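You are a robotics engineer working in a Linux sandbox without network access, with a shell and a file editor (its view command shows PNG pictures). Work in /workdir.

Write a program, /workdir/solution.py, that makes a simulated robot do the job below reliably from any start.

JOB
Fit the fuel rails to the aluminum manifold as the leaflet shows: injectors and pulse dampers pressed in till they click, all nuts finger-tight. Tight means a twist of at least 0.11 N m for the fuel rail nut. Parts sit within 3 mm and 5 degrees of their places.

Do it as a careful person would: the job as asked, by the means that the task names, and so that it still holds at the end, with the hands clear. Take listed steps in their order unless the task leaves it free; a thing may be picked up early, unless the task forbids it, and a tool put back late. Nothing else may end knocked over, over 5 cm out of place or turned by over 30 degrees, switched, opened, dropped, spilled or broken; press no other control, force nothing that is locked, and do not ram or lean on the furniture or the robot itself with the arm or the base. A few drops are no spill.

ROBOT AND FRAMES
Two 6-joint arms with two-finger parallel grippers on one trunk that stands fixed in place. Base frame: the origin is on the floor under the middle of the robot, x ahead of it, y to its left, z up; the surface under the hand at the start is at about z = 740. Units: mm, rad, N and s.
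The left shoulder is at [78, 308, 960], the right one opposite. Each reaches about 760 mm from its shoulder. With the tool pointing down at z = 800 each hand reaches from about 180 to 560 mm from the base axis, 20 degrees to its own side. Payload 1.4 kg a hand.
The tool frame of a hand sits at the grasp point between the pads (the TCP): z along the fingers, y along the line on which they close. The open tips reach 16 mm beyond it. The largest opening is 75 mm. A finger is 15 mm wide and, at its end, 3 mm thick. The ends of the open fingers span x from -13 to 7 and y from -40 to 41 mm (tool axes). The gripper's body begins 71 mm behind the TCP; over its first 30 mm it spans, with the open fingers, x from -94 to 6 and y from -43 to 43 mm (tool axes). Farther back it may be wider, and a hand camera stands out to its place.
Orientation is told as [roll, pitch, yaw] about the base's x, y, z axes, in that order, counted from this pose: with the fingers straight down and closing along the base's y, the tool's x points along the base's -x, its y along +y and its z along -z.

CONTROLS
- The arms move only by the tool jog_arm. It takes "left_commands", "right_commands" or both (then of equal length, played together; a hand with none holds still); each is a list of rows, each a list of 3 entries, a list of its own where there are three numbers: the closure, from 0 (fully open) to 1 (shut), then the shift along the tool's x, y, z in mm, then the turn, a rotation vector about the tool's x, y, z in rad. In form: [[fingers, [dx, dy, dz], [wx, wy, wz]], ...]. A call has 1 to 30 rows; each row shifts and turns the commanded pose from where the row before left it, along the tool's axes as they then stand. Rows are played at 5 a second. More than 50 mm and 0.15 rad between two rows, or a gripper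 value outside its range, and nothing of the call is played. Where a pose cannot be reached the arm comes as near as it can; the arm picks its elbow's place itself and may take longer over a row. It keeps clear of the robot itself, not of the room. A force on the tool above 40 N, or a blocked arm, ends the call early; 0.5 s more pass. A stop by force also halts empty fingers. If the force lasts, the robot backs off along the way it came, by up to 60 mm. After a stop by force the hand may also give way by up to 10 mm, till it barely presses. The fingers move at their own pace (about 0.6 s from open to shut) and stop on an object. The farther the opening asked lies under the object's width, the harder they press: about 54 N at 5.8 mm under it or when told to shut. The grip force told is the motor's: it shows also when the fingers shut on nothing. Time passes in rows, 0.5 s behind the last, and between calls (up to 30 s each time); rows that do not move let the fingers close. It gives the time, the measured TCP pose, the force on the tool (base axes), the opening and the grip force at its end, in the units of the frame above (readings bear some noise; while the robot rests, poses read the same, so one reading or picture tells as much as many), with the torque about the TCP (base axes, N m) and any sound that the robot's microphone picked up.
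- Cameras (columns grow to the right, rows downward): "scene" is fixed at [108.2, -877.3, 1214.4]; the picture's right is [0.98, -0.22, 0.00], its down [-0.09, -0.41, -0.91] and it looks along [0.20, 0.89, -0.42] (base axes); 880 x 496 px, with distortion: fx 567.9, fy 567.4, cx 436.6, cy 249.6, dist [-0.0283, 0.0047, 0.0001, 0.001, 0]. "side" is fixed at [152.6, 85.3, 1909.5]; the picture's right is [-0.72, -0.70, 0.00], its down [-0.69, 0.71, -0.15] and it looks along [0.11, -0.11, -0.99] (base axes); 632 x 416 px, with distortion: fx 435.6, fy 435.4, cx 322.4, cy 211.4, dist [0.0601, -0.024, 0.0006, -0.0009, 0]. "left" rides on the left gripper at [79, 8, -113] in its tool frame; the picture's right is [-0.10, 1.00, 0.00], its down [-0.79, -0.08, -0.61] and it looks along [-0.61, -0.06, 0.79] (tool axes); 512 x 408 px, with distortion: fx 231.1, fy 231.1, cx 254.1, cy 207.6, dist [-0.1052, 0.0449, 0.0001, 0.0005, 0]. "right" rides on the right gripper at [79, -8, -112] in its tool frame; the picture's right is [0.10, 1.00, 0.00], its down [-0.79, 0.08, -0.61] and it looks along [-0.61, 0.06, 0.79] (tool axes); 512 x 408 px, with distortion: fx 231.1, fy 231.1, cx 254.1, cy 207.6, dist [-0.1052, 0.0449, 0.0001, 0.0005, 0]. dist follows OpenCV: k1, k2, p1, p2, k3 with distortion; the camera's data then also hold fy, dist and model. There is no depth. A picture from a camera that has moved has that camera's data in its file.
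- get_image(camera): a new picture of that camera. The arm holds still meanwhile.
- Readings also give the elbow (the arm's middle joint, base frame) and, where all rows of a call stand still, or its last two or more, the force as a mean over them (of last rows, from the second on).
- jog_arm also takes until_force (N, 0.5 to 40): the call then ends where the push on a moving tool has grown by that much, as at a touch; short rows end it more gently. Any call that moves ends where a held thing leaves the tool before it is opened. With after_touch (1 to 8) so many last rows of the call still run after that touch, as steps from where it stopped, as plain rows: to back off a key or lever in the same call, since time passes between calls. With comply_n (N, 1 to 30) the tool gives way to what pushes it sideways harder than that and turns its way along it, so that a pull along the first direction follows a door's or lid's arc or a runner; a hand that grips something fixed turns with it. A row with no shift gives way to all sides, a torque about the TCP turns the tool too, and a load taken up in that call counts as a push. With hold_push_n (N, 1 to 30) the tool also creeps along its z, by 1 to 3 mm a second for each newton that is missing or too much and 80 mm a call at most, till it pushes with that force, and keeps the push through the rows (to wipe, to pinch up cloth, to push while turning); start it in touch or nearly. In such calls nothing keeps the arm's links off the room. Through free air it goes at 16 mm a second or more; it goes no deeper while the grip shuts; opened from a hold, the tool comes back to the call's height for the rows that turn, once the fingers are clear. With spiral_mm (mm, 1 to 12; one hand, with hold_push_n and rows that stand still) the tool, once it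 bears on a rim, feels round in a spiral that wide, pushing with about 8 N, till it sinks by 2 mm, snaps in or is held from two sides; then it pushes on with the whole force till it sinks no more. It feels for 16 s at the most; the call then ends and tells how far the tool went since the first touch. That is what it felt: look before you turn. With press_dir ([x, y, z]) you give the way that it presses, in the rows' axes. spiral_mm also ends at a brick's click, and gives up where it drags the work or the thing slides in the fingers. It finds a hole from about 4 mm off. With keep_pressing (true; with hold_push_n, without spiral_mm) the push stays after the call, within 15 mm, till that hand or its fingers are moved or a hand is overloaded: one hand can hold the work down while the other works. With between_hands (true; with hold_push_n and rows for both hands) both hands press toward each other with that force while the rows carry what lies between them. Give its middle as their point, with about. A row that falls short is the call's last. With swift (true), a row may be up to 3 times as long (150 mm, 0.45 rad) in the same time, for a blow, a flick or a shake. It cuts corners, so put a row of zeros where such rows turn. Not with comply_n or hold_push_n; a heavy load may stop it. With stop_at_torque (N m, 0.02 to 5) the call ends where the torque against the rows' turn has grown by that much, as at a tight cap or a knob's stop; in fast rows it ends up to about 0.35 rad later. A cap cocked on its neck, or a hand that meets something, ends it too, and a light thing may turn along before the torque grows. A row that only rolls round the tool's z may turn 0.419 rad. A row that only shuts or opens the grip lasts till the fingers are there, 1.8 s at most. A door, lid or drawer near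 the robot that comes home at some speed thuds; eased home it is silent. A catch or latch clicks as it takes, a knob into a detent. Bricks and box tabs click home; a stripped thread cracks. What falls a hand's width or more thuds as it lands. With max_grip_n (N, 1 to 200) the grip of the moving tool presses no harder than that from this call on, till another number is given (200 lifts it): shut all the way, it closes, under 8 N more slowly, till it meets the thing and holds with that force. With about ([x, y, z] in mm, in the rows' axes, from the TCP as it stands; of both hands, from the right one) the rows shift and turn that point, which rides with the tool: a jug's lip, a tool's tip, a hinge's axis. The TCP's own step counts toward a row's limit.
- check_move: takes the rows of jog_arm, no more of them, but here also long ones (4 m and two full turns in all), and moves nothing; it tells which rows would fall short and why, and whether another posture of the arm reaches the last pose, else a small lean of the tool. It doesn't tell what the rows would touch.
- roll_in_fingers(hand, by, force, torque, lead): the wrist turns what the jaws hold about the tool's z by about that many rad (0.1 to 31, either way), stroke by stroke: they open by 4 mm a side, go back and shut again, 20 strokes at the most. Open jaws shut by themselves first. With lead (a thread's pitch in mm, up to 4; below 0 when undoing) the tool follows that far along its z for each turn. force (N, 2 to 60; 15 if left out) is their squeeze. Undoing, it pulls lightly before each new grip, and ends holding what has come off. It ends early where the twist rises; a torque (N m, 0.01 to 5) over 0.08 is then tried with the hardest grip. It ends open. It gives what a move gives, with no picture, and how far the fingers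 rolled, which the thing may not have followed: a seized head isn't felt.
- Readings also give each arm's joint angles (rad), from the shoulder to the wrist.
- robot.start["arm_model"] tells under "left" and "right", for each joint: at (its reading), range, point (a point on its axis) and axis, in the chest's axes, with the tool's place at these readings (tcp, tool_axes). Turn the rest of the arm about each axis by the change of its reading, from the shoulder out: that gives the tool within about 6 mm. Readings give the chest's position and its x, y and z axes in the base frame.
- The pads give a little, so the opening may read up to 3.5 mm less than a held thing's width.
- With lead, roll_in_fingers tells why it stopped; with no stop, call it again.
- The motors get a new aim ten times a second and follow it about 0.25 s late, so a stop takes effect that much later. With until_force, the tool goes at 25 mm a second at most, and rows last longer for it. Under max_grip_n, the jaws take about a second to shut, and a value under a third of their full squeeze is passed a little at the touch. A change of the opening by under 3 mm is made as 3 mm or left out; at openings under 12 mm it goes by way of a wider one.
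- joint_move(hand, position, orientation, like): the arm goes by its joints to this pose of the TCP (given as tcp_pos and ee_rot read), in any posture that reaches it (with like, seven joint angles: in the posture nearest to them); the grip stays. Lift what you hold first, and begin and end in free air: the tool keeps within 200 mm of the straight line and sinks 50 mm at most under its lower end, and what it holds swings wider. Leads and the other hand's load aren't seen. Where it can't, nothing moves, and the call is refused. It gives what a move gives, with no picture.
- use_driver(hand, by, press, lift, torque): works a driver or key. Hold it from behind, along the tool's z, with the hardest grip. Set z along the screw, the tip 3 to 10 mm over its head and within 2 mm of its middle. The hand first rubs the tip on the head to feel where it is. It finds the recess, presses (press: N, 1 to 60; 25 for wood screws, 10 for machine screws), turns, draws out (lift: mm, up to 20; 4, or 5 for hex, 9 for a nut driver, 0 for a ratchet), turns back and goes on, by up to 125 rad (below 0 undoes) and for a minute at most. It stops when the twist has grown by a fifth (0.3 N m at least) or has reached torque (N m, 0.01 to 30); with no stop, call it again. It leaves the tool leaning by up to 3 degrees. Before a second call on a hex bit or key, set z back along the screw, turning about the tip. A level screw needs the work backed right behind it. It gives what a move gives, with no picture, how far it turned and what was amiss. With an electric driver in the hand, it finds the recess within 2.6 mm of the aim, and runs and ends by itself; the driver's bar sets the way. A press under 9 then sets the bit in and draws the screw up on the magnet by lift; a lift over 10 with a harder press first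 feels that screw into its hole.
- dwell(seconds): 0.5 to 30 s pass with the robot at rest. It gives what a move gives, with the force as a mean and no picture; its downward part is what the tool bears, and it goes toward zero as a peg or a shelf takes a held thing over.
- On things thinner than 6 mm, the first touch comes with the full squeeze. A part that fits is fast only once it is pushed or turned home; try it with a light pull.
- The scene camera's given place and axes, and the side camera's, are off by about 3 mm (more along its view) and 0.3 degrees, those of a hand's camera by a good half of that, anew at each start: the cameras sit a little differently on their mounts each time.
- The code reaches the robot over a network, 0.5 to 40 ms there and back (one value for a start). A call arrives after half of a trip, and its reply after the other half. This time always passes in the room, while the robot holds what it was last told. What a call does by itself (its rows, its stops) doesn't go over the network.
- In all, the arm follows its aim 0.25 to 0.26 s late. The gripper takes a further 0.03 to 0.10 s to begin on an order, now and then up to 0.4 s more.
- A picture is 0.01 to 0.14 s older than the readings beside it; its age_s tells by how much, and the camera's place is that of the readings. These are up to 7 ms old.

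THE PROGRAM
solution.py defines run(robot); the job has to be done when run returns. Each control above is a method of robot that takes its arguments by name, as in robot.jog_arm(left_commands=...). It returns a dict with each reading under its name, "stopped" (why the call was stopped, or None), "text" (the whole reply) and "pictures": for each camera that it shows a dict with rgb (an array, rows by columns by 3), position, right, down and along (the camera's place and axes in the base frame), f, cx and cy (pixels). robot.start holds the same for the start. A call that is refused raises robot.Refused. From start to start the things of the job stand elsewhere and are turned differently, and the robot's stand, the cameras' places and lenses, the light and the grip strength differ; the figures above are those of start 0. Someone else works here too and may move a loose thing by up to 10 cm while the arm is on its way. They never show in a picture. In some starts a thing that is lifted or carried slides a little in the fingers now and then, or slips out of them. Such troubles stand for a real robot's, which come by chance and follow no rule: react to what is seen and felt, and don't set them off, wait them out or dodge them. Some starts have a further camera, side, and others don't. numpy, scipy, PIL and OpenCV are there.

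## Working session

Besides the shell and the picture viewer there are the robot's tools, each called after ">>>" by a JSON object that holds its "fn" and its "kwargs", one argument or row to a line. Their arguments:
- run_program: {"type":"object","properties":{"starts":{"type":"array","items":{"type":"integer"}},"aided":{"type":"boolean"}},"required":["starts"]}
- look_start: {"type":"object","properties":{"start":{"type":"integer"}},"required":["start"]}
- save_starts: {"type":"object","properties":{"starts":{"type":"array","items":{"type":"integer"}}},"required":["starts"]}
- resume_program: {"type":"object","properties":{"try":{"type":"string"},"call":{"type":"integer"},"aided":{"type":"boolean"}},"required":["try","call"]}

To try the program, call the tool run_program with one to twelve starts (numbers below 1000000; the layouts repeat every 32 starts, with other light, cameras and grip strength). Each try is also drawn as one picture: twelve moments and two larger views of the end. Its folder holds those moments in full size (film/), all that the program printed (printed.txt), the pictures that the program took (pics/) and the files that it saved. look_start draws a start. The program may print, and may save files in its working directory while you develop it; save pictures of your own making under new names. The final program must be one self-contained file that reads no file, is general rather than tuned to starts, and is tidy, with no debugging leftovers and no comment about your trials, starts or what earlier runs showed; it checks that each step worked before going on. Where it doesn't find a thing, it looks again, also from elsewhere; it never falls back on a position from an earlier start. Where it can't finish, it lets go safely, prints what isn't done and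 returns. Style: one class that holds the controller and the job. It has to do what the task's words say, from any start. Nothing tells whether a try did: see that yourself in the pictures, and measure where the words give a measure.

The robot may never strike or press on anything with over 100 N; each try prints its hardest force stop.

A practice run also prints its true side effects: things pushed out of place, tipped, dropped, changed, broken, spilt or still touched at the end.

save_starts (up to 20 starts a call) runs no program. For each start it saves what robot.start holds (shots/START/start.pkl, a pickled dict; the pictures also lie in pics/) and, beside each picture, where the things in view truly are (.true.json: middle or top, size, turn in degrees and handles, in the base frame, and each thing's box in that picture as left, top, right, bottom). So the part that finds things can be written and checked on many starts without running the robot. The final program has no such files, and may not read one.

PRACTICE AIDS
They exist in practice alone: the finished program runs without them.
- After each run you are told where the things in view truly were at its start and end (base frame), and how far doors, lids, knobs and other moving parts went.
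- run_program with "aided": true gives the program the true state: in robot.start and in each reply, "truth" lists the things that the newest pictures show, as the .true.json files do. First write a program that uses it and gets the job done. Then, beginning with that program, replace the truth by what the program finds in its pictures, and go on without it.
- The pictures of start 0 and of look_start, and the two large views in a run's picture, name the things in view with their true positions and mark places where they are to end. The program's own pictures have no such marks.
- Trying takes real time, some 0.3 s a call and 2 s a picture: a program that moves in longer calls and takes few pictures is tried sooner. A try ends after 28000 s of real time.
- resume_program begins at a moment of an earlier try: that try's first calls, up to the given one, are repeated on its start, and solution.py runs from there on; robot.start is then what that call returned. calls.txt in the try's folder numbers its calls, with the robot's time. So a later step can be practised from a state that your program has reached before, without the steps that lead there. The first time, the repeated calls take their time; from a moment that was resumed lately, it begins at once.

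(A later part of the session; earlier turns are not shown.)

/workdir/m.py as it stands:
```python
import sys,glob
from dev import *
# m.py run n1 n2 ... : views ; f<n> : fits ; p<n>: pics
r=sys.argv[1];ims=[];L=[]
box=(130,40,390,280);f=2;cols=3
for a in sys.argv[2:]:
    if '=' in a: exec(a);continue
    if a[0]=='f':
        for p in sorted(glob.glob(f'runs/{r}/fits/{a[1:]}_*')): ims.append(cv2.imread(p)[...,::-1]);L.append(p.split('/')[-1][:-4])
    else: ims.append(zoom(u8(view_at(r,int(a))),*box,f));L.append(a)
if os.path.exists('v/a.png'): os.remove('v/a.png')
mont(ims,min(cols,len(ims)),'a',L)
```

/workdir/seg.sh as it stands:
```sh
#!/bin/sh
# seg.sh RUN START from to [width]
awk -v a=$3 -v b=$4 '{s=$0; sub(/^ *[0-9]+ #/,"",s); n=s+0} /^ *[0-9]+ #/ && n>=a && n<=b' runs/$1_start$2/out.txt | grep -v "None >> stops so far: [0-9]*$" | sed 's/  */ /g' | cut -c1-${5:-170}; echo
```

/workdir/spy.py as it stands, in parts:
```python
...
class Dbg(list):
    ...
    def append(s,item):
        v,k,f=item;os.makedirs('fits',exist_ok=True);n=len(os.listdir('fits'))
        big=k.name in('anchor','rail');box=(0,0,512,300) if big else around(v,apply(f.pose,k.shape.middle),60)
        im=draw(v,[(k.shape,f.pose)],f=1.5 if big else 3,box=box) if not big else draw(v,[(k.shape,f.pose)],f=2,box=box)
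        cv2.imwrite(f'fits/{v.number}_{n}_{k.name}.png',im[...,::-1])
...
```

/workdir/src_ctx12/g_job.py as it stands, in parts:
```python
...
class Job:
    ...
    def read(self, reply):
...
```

View /workdir/v/a.png

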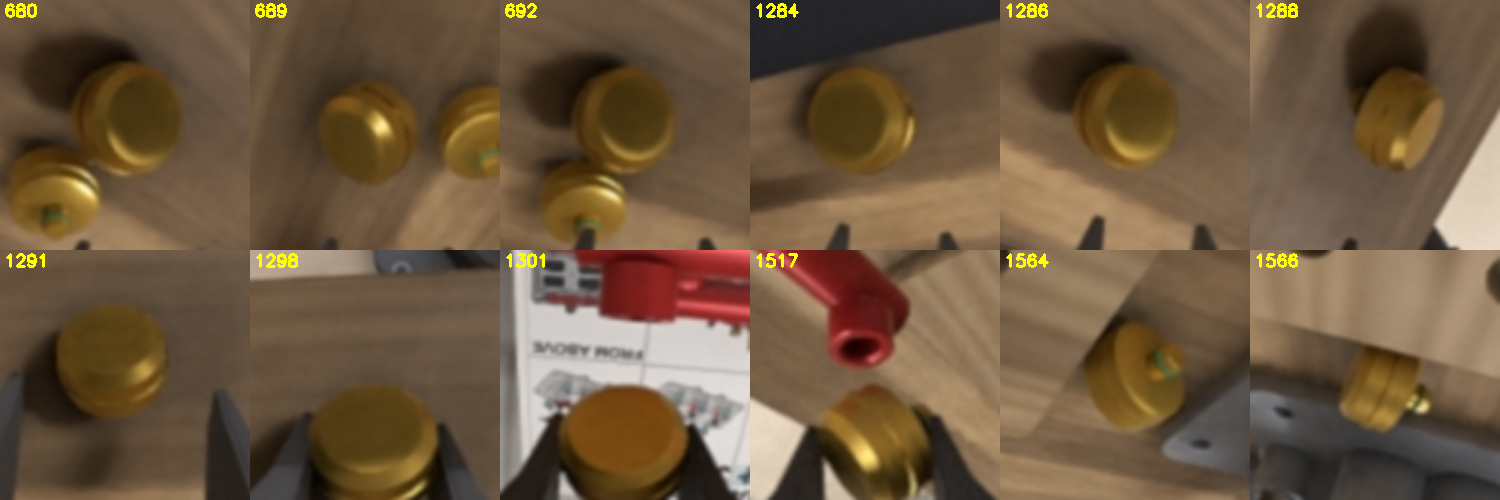

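```bash
cd /workdir && sh seg.sh 038 33 1035 1080 135 | grep -vE "sweep|settle" | cut -c1-125 | tail -22; sh seg.sh 038 35 905 948 135 | grep -vE "sweep|settle" | cut -c1-125 | tail -20; sh seg.sh 038 35 1015 1032 135 | grep -vE "sweep|settle" | cut -c1-125 | tail -12
```

```text
2118 #1050 stroke 0.5 -1.0 [-0.79 -0.05 -0.27] [13.2 12.3 13.5] 0.29 2
2120 #1053 anchor 0.84 428 [ 1.14 -0.91 0.82 -0.12 -0.23 -0.21]
2120 #1053 seated nut [0.72 0.81 0.91] [ 0.35 -0.38 -6.62 0.01 0.02 -0. ]
2120 #1053 DONE nut
2120 #1053 PLAN nut [5.97] r@[ 331 -321] t0 l0 w14.2 | r@seat[304 -3] t0 l0 w14.2
2130 #1056 confirm nut 0.63 [0.64] [ 0.77 -0.65 0.22]
2136 #1060 shut 13.5 14.2 18 [ 0.88 -0.85 -0.73]
2138 #1063 grasp 7 0.54 36 [-0.66 -0.02 0.2 ] [ 0.07 -1.35 0.04]
2138 #1063 PLAN 2.5 r@seat[304 -3] t0 l1 w12.0
2138 #1063 RANGE [505. 180.]
2148 #1066 anchor 0.83 231 [ 1.07 1.16 1.52 0.13 -0.32 -0.31]
2148 #1066 grasp 7 0.42 31 [ 0.29 -0.21 -0.49] [ 0.26 0.99 -0.02]
2153 #1070 peck 1 -0.85 [-0.4 0. 0. ] [ 0.13 -2.61 -1.7 ] [-1.4 -0.4 1.9]
2155 #1071 screwed [ 3.72 2.4 -0.28]
2158 #1073 pull 1.7820314508923047
2158 #1073 IN nut 1 [-2.62 -3.01 -2.67]
2164 #1075 jog_arm None >> heard: thud
2166 #1076 STROKES right [500. 180. 0.]
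2174 #1079 anchor 0.85 233 [ 0.36 0.83 0.9 0.02 -0.08 -0.3 ]
2174 #1079 seated nut [0.16 0.86 0. ] [ 0.27 -0.01 -9.72 -0. 0.02 -0. ]
2174 #1079 MISHAP tighten the nut isn't in its place

1881 #920 anchor 0.78 206 [-0.18 -0.39 0.16 -0.05 0.33 -0.34]
1881 #920 seated nut [0.6 0.79 1. ] [-0.23 -0.19 -7.74 0. -0. -0. ]
1881 #920 DONE nut
1881 #920 PLAN nut [14.06 5.78] r@[ 533 -414] t0 l0 w14.2 | r@seat[319 -43] t0 l0 w14.2
1891 #923 confirm nut 0.58 [0.59] [-0.01 -0.79 0.18]
1898 #928 shut 12.5 14.2 18 [-0.44 0.64 -2.3 ]
1900 #931 grasp 0 0.55 36 [ 0.28 -0.24 -0.11] [ 0.45 0.64 -0.11]
1900 #931 PLAN 2.5 r@seat[319 -43] t0 l1 w12.2
1900 #931 RANGE [495. 180.]
1912 #934 anchor 0.84 392 [-0.06 -0.1 0.25 -0.12 -0.15 -0.03]
1912 #934 grasp 7 0.5 36 [-0.26 0.22 0.55] [-0.34 -1.22 0.13]
1917 #938 peck 1 -0.86 [-0.4 -0. 0. ] [0.68 1.36 0.61] [-3.6 -2.7 4.8]
1919 #939 screwed [-1.87 0.76 2.15]
1922 #941 pull 4.254858929703914
1922 #941 IN nut 1 [ 1.59 -2.9 3.43]
1931 #944 STROKES right [495. 180. 0.]
1939 #947 anchor 0.86 384 [ 0.36 -0.19 0.34 -0.09 -0.16 -0.06]
1939 #947 seated nut [0.12 0.77 0.19] [ 0.14 -0.23 -9.78 0.02 0.01 0. ]
1939 #947 MISHAP tighten the nut isn't in its place

2066 #1016 peck 1 -0.86 [-0.4 -0. 0. ] [0.39 1.16 4.18] [-1.9 0.9 9.5]
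2068 #1017 screwed [-2.68 -0.37 1.48]
2070 #1019 pull 2.353226323222543
2070 #1019 IN nut 1 [1.47 0.27 2.02]
2080 #1022 STROKES right [495. 180. 0.]
2088 #1025 anchor 0.86 385 [ 0.58 -0.2 0.1 -0.04 -0.16 -0.02]
2088 #1025 seated nut [0.56 1. 0.97] [-0.08 -0.23 -0.63 0.01 -0.01 -0. ]
2091 #1028 jog_arm None >> heard: thud
2098 #1029 stroke 8.0 0.0 [-0.27 -0.26 1.09] [15.7 15.7] 0.05 0
```

```bash
cd /workdir && python3 - <<'EOF'
import re,glob,numpy as np
for f in sorted(glob.glob('runs/03[78]_start*/out.txt')):
    t=open(f).read();out=[]
    for m in re.finditer(r'peck \d+ (\S+) \[.*?\] \[(.*?)\] \[(.*?)\]\n(?:.*screwed \[(.*?)\]\n)?.*pull (\S+)\n((?:.*\n){6})',t):
        nxt=m[6];ok='IN' if ' IN nut' in nxt.split('\n')[0] else 'no'
        if ok=='IN' and "isn't in its" in nxt+t[m.end():m.end()+200]: ok='FALSE'
        p=np.array(m[2].split(),float);s=np.array((m[4] or 'nan nan nan').split(),float)
        out.append('%s %.1f (%.0f,%.0f)'%(ok,float(m[5]),np.hypot(*s[:2]),s[2]))
    if out: print(f[5:16],' '.join(out))
EOF
```

```text
037_start16 no 20.6 (nan,nan) no 23.9 (nan,nan) no 25.6 (nan,nan)
037_start17 IN 1.8 (nan,nan)
037_start20 no 25.1 (nan,nan) no 27.3 (nan,nan)
037_start27 IN 2.5 (nan,nan)
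037_start30 no 24.8 (nan,nan)
038_start32 no 18.0 (2,-0) no 7.9 (4,-0) IN 0.5 (1,-1) IN 1.0 (2,-2)
038_start33 IN 1.5 (1,-1) IN 2.6 (1,-1) IN 0.5 (1,-1) FALSE 1.8 (4,-0) no 11.9 (4,2)
038_start35 IN 2.0 (1,-1) no 17.9 (0,2) FALSE 4.3 (2,2) IN 2.4 (3,1) no 11.2 (1,6)
038_start36 IN 1.9 (2,-1) no 17.7 (2,-1) no 22.1 (2,-1) no 22.6 (2,-0) no 22.7 (3,0) no 22.3 (2,-0) no 22.7 (1,-0) no 20.3 (0,-0) IN 0.8 (1,3) IN 1.4 (1,-1)
038_start37 no 20.5 (1,-1) no 16.7 (0,-0) IN 0.9 (1,-1) IN 1.4 (1,-1)
038_start38 IN 0.3 (1,-0) IN 0.4 (2,1) IN 0.8 (0,-1) IN 0.6 (1,-1)
038_start42 IN 0.7 (0,1) IN 1.3 (1,-0) IN 0.3 (1,-1) no 5.0 (1,-1)
038_start43 IN 1.9 (1,-1) IN 1.8 (0,-1) IN 0.6 (0,-0) IN 0.8 (1,-1)
```

```bash
cd /workdir && sh seg.sh 038 36 652 793 175 | grep -vE "sweep|settle|wriggle|peck|press|deeper" | cut -c1-165 | head -48; python3 m.py 038_start36 "box=(60,0,460,260)" f=0.95 cols=4 $(ls runs/038_start36/views | sort -n | awk '$1+0>660 && $1+0<790{print $1+0}' | awk 'NR%2==1' | head -12)
```

```text
1159 #652 anchor 0.73 258 [-0.43 1.09 -0.07 0.14 -0.01 0.14]
1159 #652 seated spacer [0.82 0.76 1. ] [ 0.22 -0.25 -0.98 0.36 0.27 0.01]
1159 #652 DONE spacer
1159 #652 CHECKPOINT 652 spacer
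1159 #652 PLAN rail [5.51 3.85] l@[316 216] t0 l21 w16.5 | l@seat[568 44] t0 l21 w16.5
1172 #655 confirm rail 0.8 [0.81] [1.32 0.21 0.8 ]
1176 #658 shut 17.0 16.5 18 [-0.08 -1.49 0.07]
1177 #660 grasp 0 0.73 143 [-0.38 0.09 1.77] [ 2.37 -2.1 0.18]
1177 #660 PLAN 1.6 l@seat[568 44] t0 l22 w17.0
1177 #661 jog_arm stopped in row 5 (left hand): the held thing left the tool; the commanded pose is now the measured one >> stopped in row 5 (left hand): the held th
1180 #662 MISHAP deliver the part has left the fingers
1182 #664 PLAN rail [6.26 3.86] l@[323 163] t0 l40 w16.5 | l@seat[568 44] t0 l40 w16.5
1187 #668 confirm rail 0.23 [0.3 0.14] [ 1.07 0.17 -2.39]
1187 #668 MISHAP fetch the part isn't where it was
1187 #668 PLAN rail [6.26 6.91] l@[315 -70] t0 l21 w16.5 | l@seat[568 44] t0 l21 w16.5
1192 #670 confirm rail 0.77 [0.77] [ 1.63 -0.61 0.75]
1198 #675 shut 17.2 16.5 9 [-0.64 0.46 -0.3 ]
1199 #677 grasp 0 0.66 152 [-0.01 -0.17 1.98] [ 1.46 -1.11 -0.86]
1199 #677 PLAN inf 
1207 #685 PLAN rail [ 6.91 10.65] l@[325 175] t0 l35 w16.5 | l@seat[568 44] t0 l35 w16.5
1213 #687 confirm rail 0.28 [0.36] [ 0.75 -1.4 0.38]
1213 #687 MISHAP fetch the part isn't where it was
1213 #687 PLAN rail [10.65 9.9 ] l@[331 244] t0 l21 w16.5 | l@seat[568 44] t0 l21 w16.5
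1224 #690 confirm rail 0.18 [0.25] [-1.11 -0.18 0.24]
1224 #690 MISHAP fetch the part isn't where it was
1224 #690 PLAN rail [10.65 12.96] r@[319 -69] t2 l15 w16.4 | r@seat[568 44] t0 l16 w16.4
1235 #693 confirm rail 0.69 [0.72] [-2.45 -1.99 -0.06]
1243 #699 shut 17.2 16.4 18 [3.09 0.91 2.05]
1244 #701 grasp 0 0.74 154 [ 0.96 -0.01 -2.23] [-1.8 -3.55 -0.67]
1244 #701 PLAN 5.5 r@seat[568 44] t0 l14 w17.2
1254 #704 anchor 0.82 319 [-0.38 -0.07 0.49 -0.05 -0.23 0.17]
1254 #704 grasp 0 0.74 170 [ 0.76 0.15 -2.2 ] [2.79 1.79 0.77]
1256 #705 MISHAP deliver out of reach
1257 #706 PLAN inf 
1277 #715 PLAN rail [12.96 14.15] l@[327 206] t0 l35 w16.5 | l@seat[568 44] t0 l35 w16.5
1289 #719 confirm rail 0.6 [0.68] [ 1.57 -1.5 1.46]
1297 #725 shut 17.0 16.5 18 [ 1. 0.72 -0.46]
1298 #727 grasp 0 0.57 148 [-0.55 -0.12 0.21] [-1.21 2.12 -0.56]
1298 #727 PLAN 1.7 l@seat[568 44] t0 l37 w17.0
1308 #730 anchor 0.73 327 [ 0.96 0.52 0.31 0.01 -0.02 0.11]
1308 #730 grasp 0 0.72 157 [ 1.02 -0.2 -1.57] [-0.9 -1.17 -0.41]
1313 #734 IN rail 1 [-1.05 -0.68 -8.81]
1314 #735 down [-1.18 -0.69 -0.82 -0.27 0.31 -0.08] [ 0.2 -0.6 2.2]
1323 #742 anchor 0.59 402 [-0.62 0.38 0.22 0.15 0.01 -0.01]
1323 #742 seated rail [0.81 0.47 1. ] [-0.22 0.24 -0.91 0.16 -1.75 0.05]
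1323 #742 DONE rail
1323 #742 PLAN rail [9.77] r@[315 -72] t2 l39 w16.5 | r@seat[436 43] t0 l40 w16.5
1336 #747 confirm rail 0.47 [0.56 0.47] [ 0.81 0.25 -1.05]
```

View /workdir/v/a.png

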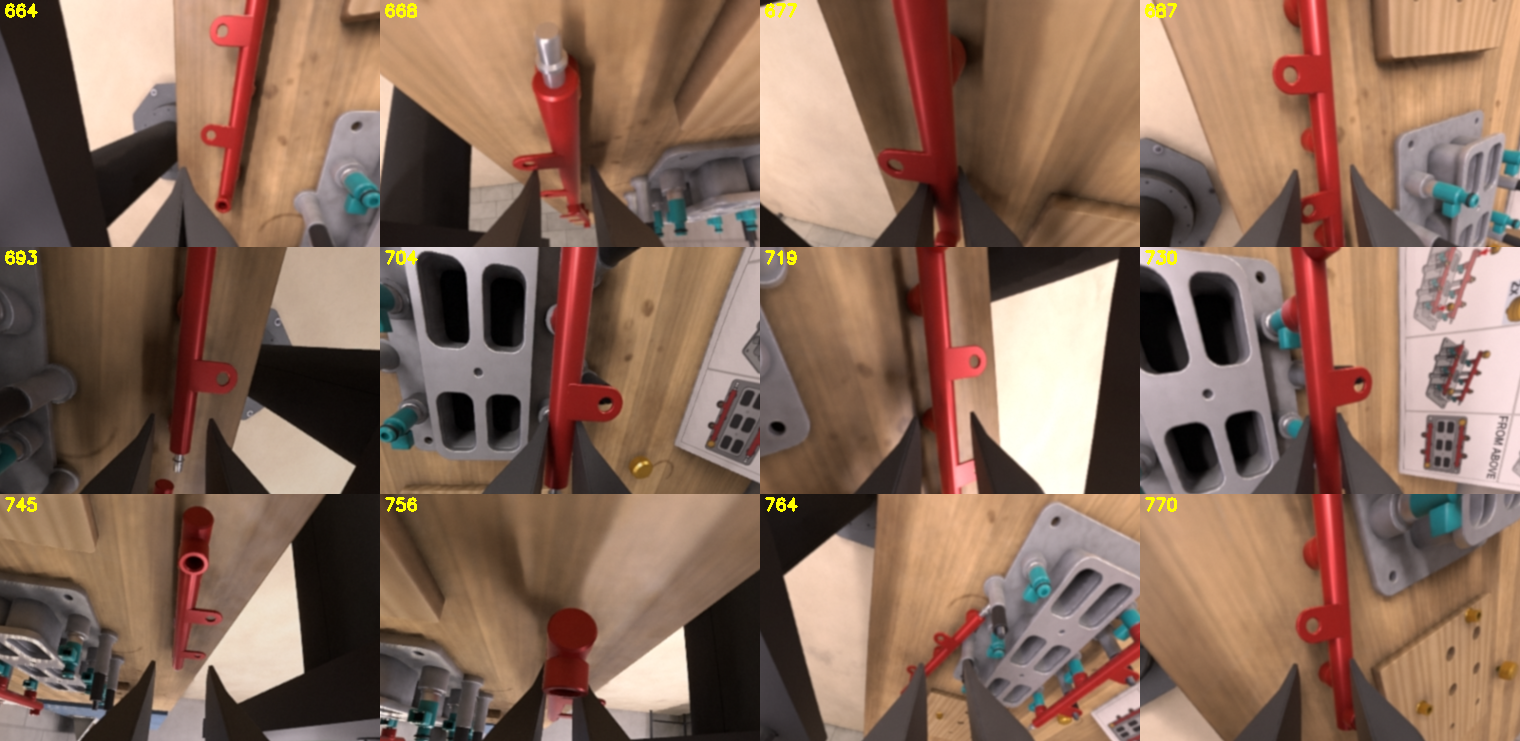

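```bash
cd /workdir; wc src/*.py; cat src/g_job.py
```

```text
   198    971   8119 src/a_geometry.py
   200   1482  10162 src/b_arm.py
   173   1215   9351 src/c_vision.py
   206   1553  11171 src/d_parts.py
   267   1921  14987 src/e_finder.py
   209   1526  11987 src/f_plan.py
   616   3731  33439 src/g_job.py
   727   4663  39535 src/h_hand.py
    27    101   1058 src/z_dev.py
  2623  17163 139809 total


# ---------------------------------------------------------------------------
# The controller and the job
# ---------------------------------------------------------------------------

SAFE_HEIGHT = 105.0
PATIENCE = 6000.0  # seconds after which the job is given up
NUT_GRIP = 32.0  # with this squeeze the fingers ride up a nut's corners at about 0.3 N m
GAZE = unit([-0.33, 0.0, 0.94])
FINEST = np.array([0.0004, 0.0005, 0.0006, 0.001, 0.0015, 0.004])


def in_reach_steps(start, poses):
    """The poses, with others put between wherever a step is too long for one row."""
    steps = [start]
    for T in poses:
        last, step = steps[-1], difference(T, steps[-1])
        count = int(max(np.linalg.norm(step[:3]) / 49, np.linalg.norm(step[3:]) / 0.148)) + 1
        steps += [nudged(last, step * k / count) for k in range(1, count + 1)]
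    return steps[1:]


class Mishap(Exception):
    """A step that didn't go as planned."""


class Job:
    """Drives both arms and does the steps of the leaflet."""

    def __init__(self, robot):
        self.robot = robot
        self.random = np.random.default_rng(0)
        self.arms = [Record(name=name, side=side, mount=usual_mount(side), errors=USUAL_ERRORS.copy(),
                            expected=USUAL_ERRORS.copy(), mount_spread=ARM_SPREAD[24:], sightings=[], closure=0.0,
                            droop=np.zeros(6), friction=DEAD_BAND.copy(), held=None, tries=0, way_out=None,
                            doubt=45.0)
                     for name, side in SIDES.items()]
        self.kinds = part_kinds()
        self.seats = seats()
        self.manifold = None
        self.bench = None
        self.fixtures = []
        self.boards = []
        self.parts = []
        self.leads = []
        self.clicks = 0
        self.trouble = None
        self.remedy = None
        self.read(robot.start)
        for arm in self.arms:
            arm.command = arm.tool
            arm.bias = view_of(robot.start["pictures"][arm.name]).pose[:3, 3] - (arm.tool @ arm.mount)[:3, 3]

    # ----- Moving -----

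    def read(self, reply):
        self.reply = reply
        self.clicks += any(word in reply["text"].partition("heard:")[2] for word in ("snap", "click"))
        for arm in self.arms:
            if arm.name + "_tcp_pos" in reply:
                axes = Rotation.from_euler("xyz", reply[arm.name + "_ee_rot"]).as_matrix()
                arm.tool = pose(axes, reply[arm.name + "_tcp_pos"]) @ FINGERS_DOWN
                arm.angles = backward(arm.side, arm.tool)
                arm.force = np.array(reply[arm.name + "_force"])
                arm.moment = np.array(reply[arm.name + "_moment"])
                arm.opening = reply[arm.name + "_gripper_width"]

    def pull(self, arm):
        return np.nan_to_num(np.tanh((backward(arm.side, arm.command) - arm.angles) / 0.002))

    def posture(self, arm):
        return true_frames(arm, arm.angles, self.pull(arm))

    def tool(self, arm):
        return self.posture(arm)[6]

    def play(self, arm, commands, **options):
        """Plays commanded poses as rows."""
        while len(commands):
            rows, commands = [], in_reach_steps(arm.command, commands)
            for T in commands[:30]:
                step = inverse(arm.command) @ T
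                move, twist = step[:3, 3].round(1), turn_of(step).round(4)
                rows.append([arm.closure, move.tolist(), twist.tolist()])
                arm.command = arm.command @ shift(move) @ turn(twist)
            commands = commands[30:]
            self.read(self.robot.jog_arm(**{arm.name + "_commands": rows}, **options))
            short = [float(mm) for mm in re.findall(r"short by ([\d.]+) mm", self.reply["text"])]
            stopped = self.reply["stopped"] or max(short, default=0) > 1.5 and "out of reach"
            if stopped or short:
                self.anchor(arm)
            if arm.held and (arm.opening < 3 or stopped and "left the tool" in stopped):
                self.lose(arm)
                raise Mishap("the part has left the fingers")
            if stopped:
                raise Mishap(stopped)

    def anchor(self, arm):
        """Makes the commanded pose known again."""
        T = arm.tool
        try:
            self.read(self.robot.joint_move(hand=arm.name, position=T[:3, 3].tolist(), orientation=Rotation.from_matrix(
                (T @ FINGERS_DOWN)[:3, :3]).as_euler("xyz").tolist()))
        except self.robot.Refused:
            self.read(self.robot.dwell(seconds=0.5))
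        arm.command = T

    def follow(self, arm, path, speed=1.0, rest=1, push=0.0, **options):
        """Runs along joint readings with eased ends, leading the joints by their friction and their delay.

        With push, the tool bears down on what it touches with that force.
        """
        path = np.vstack([arm.angles, path])
        effort = np.maximum(np.linalg.norm(np.diff(forward(arm.side, path)[:, :3, 3], axis=0), axis=1) / 44,
                            np.linalg.norm(np.diff(path, axis=0), axis=1) / 0.15)
        along = np.r_[0, np.cumsum(effort + 1e-9)]
        count = int(along[-1] / speed) + 1
        while True:
            pace = np.minimum(np.minimum(np.arange(1, count + 1), np.arange(count, 0, -1)), 3.0)
            share = np.r_[0, np.cumsum(pace) / pace.sum(), np.ones(rest)]
            angles = np.stack([np.interp(share * along[-1], along, column) for column in path.T], 1)
            steps, ways = np.diff(angles, axis=0), [np.zeros(6)]
            for step in steps:
                ways.append(np.where(np.abs(step) > 1e-4, np.sign(step), ways[-1]))
            chain = frames(arm.side, angles[1:])
            lead = joint_lag(arm, angles[1:], np.array(ways[1:]), torques(chain, chain[:, 6, :3, 3], -push * Z))
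            ahead = np.vstack([steps[1:], np.zeros(6)])
            lead += 5 * JOINT_DELAY * np.sign(steps) * np.minimum(np.abs(steps), np.abs(ahead)) * (steps * ahead > 0)
            commands = forward(arm.side, angles[1:] + lead)
            if len(in_reach_steps(commands[0], commands[1:])) < len(commands):
                break
            count += 1 + count // 12
        arm.ways = ways[-1]
        self.play(arm, commands, **options)

    def learn_lag(self, arm, before):
        """After a move through free air, takes what the joints trail by as their droop and friction."""
        trail = np.nan_to_num(backward(arm.side, arm.command) - arm.angles)
        miss = np.clip(trail - joint_lag(arm, arm.angles, arm.ways), -0.008, 0.008)
        miss *= (arm.angles - before) * arm.ways > 0.0015
        arm.droop = arm.droop + 0.15 * miss
        arm.friction = np.clip(arm.friction + 0.07 * arm.ways * miss, 0.3 * DEAD_BAND, 2 * DEAD_BAND)

    def readings_along(self, arm, targets):
        """Joint readings along straight lines from the tool's true pose through the targets."""
        poses = [self.tool(arm)]
        for target in targets:
            start, step = poses[-1], difference(target, poses[-1])
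            count = int(np.linalg.norm(step[:3]) / 8 + np.linalg.norm(step[3:]) / 0.05) + 1
            poses += [nudged(start, step * k / count) for k in range(1, count + 1)]
        angles = readings_for(arm, np.array(poses))
        still = np.abs(angles - angles[0]).max(0) < FINEST
        return np.where(still, arm.angles, arm.angles + angles[1:] - angles[0]
                        + arm.errors[18:24] * (self.pull(arm) - np.sign(angles[-1] - angles[-2])))

    def glide(self, arm, *targets, speed=0.3, rest=1, **options):
        """Moves the tool along straight lines through these poses."""
        path = self.readings_along(arm, targets)
        if (slack(arm, path) < -0.025).any():
            raise Mishap("out of reach")
        self.follow(arm, path, speed, rest, **options)

    def settle(self, arm, target, back, tolerance=0.7, point=(0, 0, 0), tries=3):
        """Comes to a pose through free air from a step back, again and again till a point of the tool is near enough.

        Gives the shift by which the aim has to be led there.
        """
        aim = np.zeros(3)
        for attempt in range(tries):
            self.glide(arm, shift(aim + back) @ target, shift(aim) @ target)
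            self.learn_lag(arm, readings_for(arm, shift(aim + back) @ target))
            miss = apply(target, point) - apply(self.tool(arm), point)
            if np.linalg.norm(miss) > 25:
                raise Mishap("the hand is held back")
            if np.linalg.norm(miss - 0.7 * unit(back) * (unit(back) @ miss)) < tolerance * (1 + 0.15 * attempt):
                break
            aim = np.clip(aim + 0.45 * miss, -3, 3)
        log("      settle", attempt + 1, miss)
        return shift(aim)

    def bear(self, arm, goals, forces, point=(0, 0, 0), **options):
        """Row by row, commands the tool to stand at the goals and push with the forces at one of its points."""
        angles = readings_for(arm, np.array(goals))
        chain = frames(arm.side, angles)
        load = torques(chain, chain[:, 6, :3] @ np.r_[point, 1], np.array(forces, float)[:, None])
        commands = forward(arm.side, angles + arm.errors[12:18] * load + joint_lag(arm, angles, 0.0, load))
        self.play(arm, commands, **options)

    def grip(self, arm, opening, **options):
        arm.closure = float(np.clip(1 - opening / WIDEST, 0, 1))
        self.play(arm, [arm.command] * 2, **options)

    def scene(self, arm=None, without=()):
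        """All that stands about, for an arm that has to keep clear of it."""
        things = [(TRUNK, np.eye(4)), *self.fixtures] + [(MANIFOLD, self.manifold)] * (self.manifold is not None)
        things += [(board.shape, T) for board, T in self.boards]
        things += [(part.kind.shape, part.pose) for part in self.parts
                   if not any(part is other for other in (*without, *(a.held for a in self.arms)))]
        if arm:
            other = self.other(arm)
            things += self.shapes_of(other) + [(HAND_GUARD, self.tool(other)), *self.loads()] * bool(other.held)
        return things

    def other(self, arm):
        return self.arms[arm is self.arms[0]]

    def shapes_of(self, arm):
        chain = self.posture(arm)
        return hand_scene(chain[6], arm.opening) + [(shape, chain[k]) for k, shape in LINK_SHAPES]

    def room(self, arm, angles, scene):
        """The least clearance of an arm, with what it holds, in each of these postures."""
        load = np.zeros((0, 4))
        if arm.held:
            balls = arm.held.kind.balls
            load = np.c_[apply(inverse(arm.grasp), balls[:, :3]), balls[:, 3]]
        return room_for(arm, angles, scene, max(arm.opening, WIDEST * (1 - arm.closure)), load)

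    def route(self, arm, goal, care):
        """A path of joint readings to the goal that keeps clear of everything, or None; care scales the margins."""
        scene, start = self.scene(arm), arm.angles
        wanted = min(care * (arm.doubt + 10), 28)
        ends = np.minimum(self.room(arm, np.array([start, goal]), scene) - 1, wanted)
        points = forward(arm.side, np.array([start, goal]))[:, :3, 3]
        inland = min(*bench_margin(self.bench, points) - 10, 70) if arm.held else None

        def leg(a, b):
            return np.linspace(a, b, int(np.abs((b - a) * [500, 500, 400, 240, 180, 100]).sum() / 22) + 2)[1:]

        def clear(a, b):
            path = leg(a, b)
            spots = forward(arm.side, path)[:, :3, 3]
            apart = np.linalg.norm(spots[:, None] - points, axis=2)
            apart = care * (apart + 60 * np.linalg.norm(path[:, None] - [start, goal], axis=2))
            high = spots[:, 2] >= np.minimum((points[:, 2] - 12 + 0.5 * apart).min(1), BENCH + SAFE_HEIGHT)
            if inland is not None and bench_margin(self.bench, spots).min() < inland:
                return False
            return high.all() and (self.room(arm, path, scene) >= np.minimum((ends + 0.12 * apart).min(1), wanted)).all()

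        def lifted(angles):
            T = forward(arm.side, angles)
            inward = unit((shoulder(arm.side) - T[:3, 3]) * [1, 1, 0]) * np.sign(angles[1])
            tries = backward(arm.side, np.array([shift(up * Z + back * inward) @ T for up in (70, 150) for back in (0, 50)]))
            return list(tries[slack(arm, tries) > 0])

        nodes = [start, goal, *lifted(start), *lifted(goal)]
        known = {}
        for _ in range(3):
            apart = np.linalg.norm((np.array(nodes)[:, None] - nodes) * [2, 2, 2, 1, 1, 1], axis=2) + 0.3
            while True:
                for (i, j), free in known.items():
                    apart[i, j] = apart[j, i] = apart[i, j] if free else 0
                before = dijkstra(apart, indices=1, return_predecessors=True)[1]
                if before[0] < 0:
                    break
                order = [0]
                while order[-1] != 1:
                    order.append(before[order[-1]])
                for i, j in zip(order, order[1:]):
                    if not known.setdefault((i, j), (i, j) in known or clear(nodes[i], nodes[j])):
                        break
                else:
                    return np.vstack([leg(nodes[i], nodes[j]) for i, j in zip(order, order[1:])])
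            for low, high, spread, count in ((-0.1, 1.1, 0.35, 5), (0, 0, 0.15, 2), (1, 1, 0.15, 2)):
                tries = start + self.random.uniform(low, high, (60, 1)) * (goal - start)
                tries += spread * self.random.normal(-np.eye(6)[1], 1, (60, 6))
                tries = tries[slack(arm, tries) > 0]
                if len(tries):
                    nodes += list(tries[np.argsort(-self.room(arm, tries, scene), kind="stable")[:count]])
        return None

    def travel(self, arm, goal):
        """Goes to joint readings through free air."""
        if slack(arm, goal) < -0.05:
            raise Mishap("out of reach")
        path = next((path for path in (self.route(arm, goal, care) for care in (1, 0.5, 0.2)) if path is not None), None)
        if path is None:
            log("no route", arm.name, arm.angles, goal, self.room(arm, np.array([arm.angles, goal]), self.scene(arm)))
            raise Mishap("no clear way")
        self.follow(arm, path, rest=2)
        self.learn_lag(arm, path[max(len(path) - 4, 0)])

    def park(self, arm):
        goal = np.array([0.9 * arm.side, -0.1, 0.35, -0.5, 0, 0])
        if np.abs(arm.angles - goal).max() > 0.1:
            self.travel(arm, goal)

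    def go(self, arm, goal):
        """Travels to joint readings, with the other arm out of the way."""
        self.park(self.other(arm))
        self.travel(arm, goal)
< truncated lines 304-380 >
...arts:
            if part.seat:
                part.pose = levelled(T) @ inverse(self.manifold) @ part.pose
        self.manifold = levelled(T)
        self.bench = self.manifold if self.bench is None else self.bench

    def seek_manifold(self):
        """Looks for the manifold with the arms out of the way, then from the hands."""
        for arm in self.arms:
            self.attempt(self.park, arm)
        if self.find_manifold(self.fixed_views()):
            return
        for arm in self.arms:
            self.go(arm, backward(arm.side, tool_at((380, 80 * arm.side, BENCH + 230), -0.3 * arm.side, 0.1)))
            if self.find_manifold([self.look(arm)]):
                return
            self.park(arm)
        raise Mishap("the manifold isn't seen")

    def fit_mount(self, arm):
        """Finds how the camera sits on its mount from the open fingertips in its picture."""
        view = view_of(self.robot.start["pictures"][arm.name])
        view.pose, view.size = arm.mount, np.array([view.size[0], 262])
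        tips = body([solid("robot", apply(T, s.corners)) for shape, T in hand_scene(np.eye(4), arm.opening)[1:]
                     for s in shape.solids])
        prior = pivoted(np.diag(ARM_SPREAD[24:] ** -2.0), arm.mount[:3, 3])
        found = fit([view], tips, np.eye(4), prior, [(PALM, np.eye(4))], reaches=(5, 4, 3, 2, 2))
        log("mount", found.score, difference(inverse(found.pose) @ arm.mount, arm.mount))
        if found.score > 0.4:
            arm.mount = inverse(found.pose) @ arm.mount
            arm.mount_spread = np.r_[0.3, 0.2, 0.3, 0.002, 0.002, 0.002]

    def sight_manifold(self, view):
        """Fits the manifold in a hand's picture and adds that to the arm's sightings."""
        arm, best = view.arm, None
        for attempt in range(12 if arm.doubt > 10 else 2):
            guess = nudged(self.manifold, np.r_[self.random.normal(0, arm.doubt / 3 * (attempt > 0), 3), 0, 0, 0])
            found = fit([view], MANIFOLD, guess, stiffness(arm.doubt, arm.doubt / 500), most=400,
                        reaches=(20, 14, 10, 8, 5, 3) if arm.doubt > 10 or attempt else (6, 4))
            found = fit([view], MANIFOLD, found.pose, stiffness(20, 0.1), reaches=(3, 2, 2), most=1000)
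            best = found if best is None or found.score > best.score else best
            if best.score > 0.55:
                break
        log("sight", arm.name, attempt, round(best.score, 2), round(best.count), difference(best.pose, self.manifold) * [1, 1, 1, 57, 57, 57])
        if best.score < 0.45 or best.count < 80:
            return False
        spread = np.linalg.inv(best.seen + stiffness(20, 0.1)) + np.linalg.inv(stiffness(0.3, 0.001))
        arm.sightings.append(Record(angles=view.angles, pull=view.pull, seen=inverse(view.pose) @ best.pose,
                                    root=np.linalg.cholesky(np.linalg.inv(spread)).T))
        misses = refine_arm(arm, self.manifold, (0.01, 0.01, 1e-4))
        arm.doubt = max(3.0, 45 / len(arm.sightings) ** 1.3)
        log("   misses", misses)
        return True

    def calibrate(self, arm, count=10):
        """Learns the arm's errors from pictures of the manifold, taken in postures as unlike as can be."""
        taken, views = [], []
        for attempt in range(2 * count):
            if len(arm.sightings) >= count:
                break
            reach = (290, 340) if len(arm.sightings) < 2 else (200, 300)
            options = np.vstack([self.viewpoints(arm, apply(self.manifold, (0, y * arm.side, PORT_TOP + 1)), reach, 150)
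                                 for y in (-20, 30, 80)])
            if not len(options):
                continue
            weights = np.array([3, 1.5, 1.5, 1.2, 1.2, 0.5])
            novelty = np.linalg.norm((options[:, None] - np.reshape(taken, (-1, 6))) * weights, axis=2).min(1, initial=9)
            goal = options[np.argmax(novelty - 0.2 * np.abs(options - arm.angles).max(1))]
            taken.append(goal)
            if self.attempt(self.go, arm, goal):
                views.append(self.look(arm))
                self.sight_manifold(views[-1])
        return [self.placed(view) for view in views]

    def find_leaflet(self, views):
        """Finds the standing leaflet by the foot of its sheet, and keeps the room behind it."""
        ys = np.linspace(-204, 204, 28)
        paper = [(3, y, 14) for y in ys] + [(3 + 0.58 * up, y, 14 + up) for y in (-205, 205) for up in (5, 10, 15, 20)]
        bench = [(-12, y, 0) for y in ys] + [(3 + 0.58 * up, y, 14 + up) for y in (-218, 218) for up in (0, 3, 6, 9)]
        mark, T = climb(contrast(views, "paper", paper, bench), self.manifold[None] @ shift(220, 0, 0), (45, 110, 0.1),
                        2500, (1, 0.15, 0.08, 0.04, 0.02))
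        log("leaflet", mark, T[:2, 3], heading(T[:3, 0]))
        if mark > 0.12:
            self.fixtures = [(wedge(218), T)]

    def sweep(self, cells, enough):
        """Yields pictures from the hands till all but enough of these points of the bench have been in plain sight."""
        cells = cells[clearance(cells, self.scene()) > 0]
        for arm in self.arms:
            mine, left = cells[:, 1] * arm.side >= 0, np.ones(len(cells), bool)
            while (mine & left).sum() > enough:
                todo = cells[mine & left]
                aims = todo[self.random.integers(len(todo), size=10)]
                options = np.vstack([self.viewpoints(arm, aim, (220, 330), 120) for aim in aims])
                if not len(options):
                    break
                gains = well_placed(true_frames(arm, options)[:, 6] @ arm.mount, todo).sum(1)
                gains = gains / (1 + 0.25 * np.abs(options - arm.angles).max(1))
                if gains.max() < 1 or not self.attempt(self.go, arm, options[gains.argmax()]):
                    break
                view = self.look(arm)
                seen = well_placed(view.pose, cells) & shown(view, cells, self.scene())
                log("sweep", arm.name, len(todo), round(gains.max()), (seen & mine & left).sum())
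                yield view
                if not (seen & mine & left).any():
                    break
                left &= ~seen
            cells = cells[left]
            self.attempt(self.park, arm)

    def levels_at(self, point, doubt=10.0):
        """The heights of the surfaces on which something may rest near a point."""
        for board, T in self.boards:
            within = (board.half - np.abs(apply(inverse(T), point)[:2])).min()
            if within > -doubt:
                return [BENCH + board.height] + [BENCH] * int(within < doubt)
        return [BENCH]

    def sockets(self, kind):
        """The poses in which a part of this kind stands in a hole of a board."""
        sunk = {"injector": (RACK, 7.6, COLLAR), "spacer": (TRAY, 8.7, 14.0), "damper": (TRAY, 5.5, 9.9)}
        return [T @ shift(x, y, board.height - sunk[kind.name][2]) for board, T in self.boards for x, y, r in board.holes
                if kind.name in sunk and board is sunk[kind.name][0] and r == sunk[kind.name][1]]

    def identify(self, view, patch, paint, known):
        """The fit of a resting part of this paint that best explains a patch, or None; known lists the part there."""
        tries = [(part.kind, part.pose) for part in known]
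        for kind in self.kinds.values():
            if kind.paint == paint and patch.area < 9 * kind.area:
                rests = [set_down(kind, swing(rest.up, Z), level * Z) for rest in kind.rests
                         for level in self.levels_at(patch.spot, 20)]
                if kind.name == "spacer" and BENCH + TRAY.height in self.levels_at(patch.spot, 20):
                    rests += [shift(0, 0, BENCH + TRAY.height - sunk) for sunk in (7, 14)]
                for group, most in [([rest], 2) for rest in rests] if paint == "brass" else [(rests, 4)]:
                    tries += [(kind, T @ spin(2, yaw)) for T in guesses(view, kind, patch, group, most)
                              for yaw in ((0, 0.35, 0.7) if kind.name == "nut" and abs(T[2, 2]) > 0.9 else (0,))]
                for socket in self.sockets(kind):
                    if np.linalg.norm(project(view, apply(socket, kind.spots.mean(0))) - patch.middle) < 14 * patch.scale:
                        tries += [(kind, T) for T in guesses(view, kind, patch, [socket], 2)]
        return best_rest(view, patch, tries, self.scene(without=self.loose()), known[0].support if known else {})

    def notice(self, view, reach=380.0):
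        """Adds the parts that a picture shows newly or better than before, and forgets those that it shows gone."""
        mask_known(view, self.scene(without=self.loose()) + self.loads(), self.bench)
        near = np.array([shift(x, y, 0) for x in (-5, 0, 5) for y in (-5, 0, 5)])
        for part in self.loose():
            spots = apply(part.pose, part.kind.spots)
            if well_placed(view.pose, spots).all() and shown(view, spots, self.scene(without=[part]) + self.loads()).all():
                if showing(view, part.kind.paint, project(view, apply_all(near, spots))).mean(1).max() < 0.25:
                    log("gone", part.kind.name, part.pose[:3, 3])
                    self.forget(part)
                    self.leads.append(spots.mean(0))
        for kind in (self.kinds[name] for name in ("rail", "injector", "nut", "spacer")):
            for patch in patches(view, kind, reach):
                there = [part for part in self.loose() if kind.paint in ("black", part.kind.paint)
                         and touches(view, part, patch)]
                if len(there) > 1 or there and (there[0].kind.paint != kind.paint or there[0].worth > 0.6 * patch.scale):
                    continue
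                found = self.identify(view, patch, kind.paint, there)
                if found and bench_margin(self.bench, apply(found.pose, found.kind.shape.middle)) > 4:
                    self.enter(found, found.merit * found.visible * patch.scale, there)

    def enter(self, found, worth, same):
        """Lists a newly fitted part, unless a better sighting claims its patch or its room."""
        spots = apply(found.pose, found.kind.spots)
        same = same + [part for part in self.loose() if part.kind.paint == found.kind.paint
                       and (clearance(spots, [(part.kind.shape, part.pose)]) < 1).mean() > 0.1]
        if all(worth > part.worth for part in same):
            part = same[0] if same else Record(seat=None, shunned=[], seen_from=[])
            self.parts = [other for other in self.parts if not any(other is old for old in same)] + [part]
            part.kind, part.pose, part.merit, part.worth = found.kind, found.pose, found.merit * found.visible, worth
            part.support = found.support

    def loads(self):
        """What the hands hold, as part of a scene."""
        return [(arm.held.kind.shape, self.tool(arm) @ inverse(arm.grasp)) for arm in self.arms if arm.held]

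    def look_at(self, part, point, distances, demerit, arms):
        """A near picture of a part by the first of these arms that can take it, from the way with the least demerit."""
        for arm in arms:
            options = self.viewpoints(arm, point, distances, 1200, [part], 45)
            if not arm.held and len(options):
                ways = unit((true_frames(arm, options)[:, 6] @ arm.mount)[:, :3, 3] - point)
                if self.attempt(self.go, arm, options[np.argmin(demerit(ways) + 0.4 * np.abs(options - arm.angles).max(1))]):
                    return self.look(arm)
        return None

    def inspect(self, part):
        """Takes a close look at a loose part from a new side; gives whether it is still listed."""
        middle, steep = apply(part.pose, part.kind.shape.middle), 0.52 if part.kind.paint == "brass" else 0.78
        sides = np.reshape(part.seen_from, (-1, 3)).T
        view = self.look_at(part, middle, (210, 260) if part.kind.name == "rail" else (150, 200),
                            lambda ways: 6 * np.abs(ways[:, 2] - steep) + 2 * np.maximum(ways @ sides - 0.5, 0).sum(1),
                            sorted(self.arms, key=lambda arm: -arm.side * middle[1]))
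        if view:
            part.worth = min(part.worth, 0.15)
            part.seen_from.append(unit(view.pose[:3, 3] - middle))
            self.notice(view)
        log("   inspect", part.kind.name, middle, round(part.worth, 2), {k: round(v) for k, v in part.support.items() if v})
        if part.worth <= 0.15:
            self.forget(part)
            self.leads.append(middle)
        return self.listed(part)

    def examine(self, paint):
        """Inspects the loose parts of a paint till it is clear what they are and how they lie."""
        for _ in range(3):
            for part in sorted(self.loose(), key=lambda part: part.pose[1, 3]):
                if part.kind.paint == paint and self.listed(part):
                    unclear = sum(part.support.values()) > SURE + 4
                    if len(part.seen_from) < (1 + 2 * unclear if paint == "brass" else part.worth < 0.15):
                        self.inspect(part)

    def survey(self):
        """Finds the boards and the loose parts."""
        views = list(self.sweep(bench_cells(self.bench), 12))
        boards = [(board, find_board(views, board, self.manifold)) for board in (RACK, TRAY)]
        self.boards = [(board, T) for board, T in boards if T is not None]
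        while views:
            self.notice(views.pop())
        for part in sorted(self.loose(), key=lambda part: part.pose[1, 3]):
            if part.merit < 0.45 and self.listed(part):
                self.inspect(part)
        self.leads = []
        log("PARTS", *[f"\n  {p.kind.name} {apply(p.pose, p.kind.shape.middle).round()} up {p.pose[2, 2]:.1f} m {p.merit:.2f} w {p.worth:.2f}" for p in self.parts])

    def search(self, kind):
        """Looks for the missing parts of a kind: round the places where things were lost, else all over the bench."""
        cells, leads, self.leads = bench_cells(self.bench), self.leads, []
        regions = [cells[np.linalg.norm(cells[:, :2] - lead[:2], axis=1) < reach] for lead in leads for reach in (50, 140)]
        wanted = sum(seat.part is None for seat in self.seats[kind.name]) if leads else len(self.loose(kind)) + 1
        for region in regions or [cells]:
            if len(self.loose(kind)) < wanted:
                for view in self.sweep(region, len(region) // 150):
                    self.notice(view)
                    if len(self.loose(kind)) >= wanted:
                        break
        self.leads = []

    def listed(self, part):
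        return any(part is other for other in self.parts)

    def forget(self, part):
        self.parts = [other for other in self.parts if other is not part]

    def loose(self, kind=None):
        return [part for part in self.parts if part.seat is None and (kind is None or part.kind is kind)
                and not any(part is arm.held for arm in self.arms)]
```

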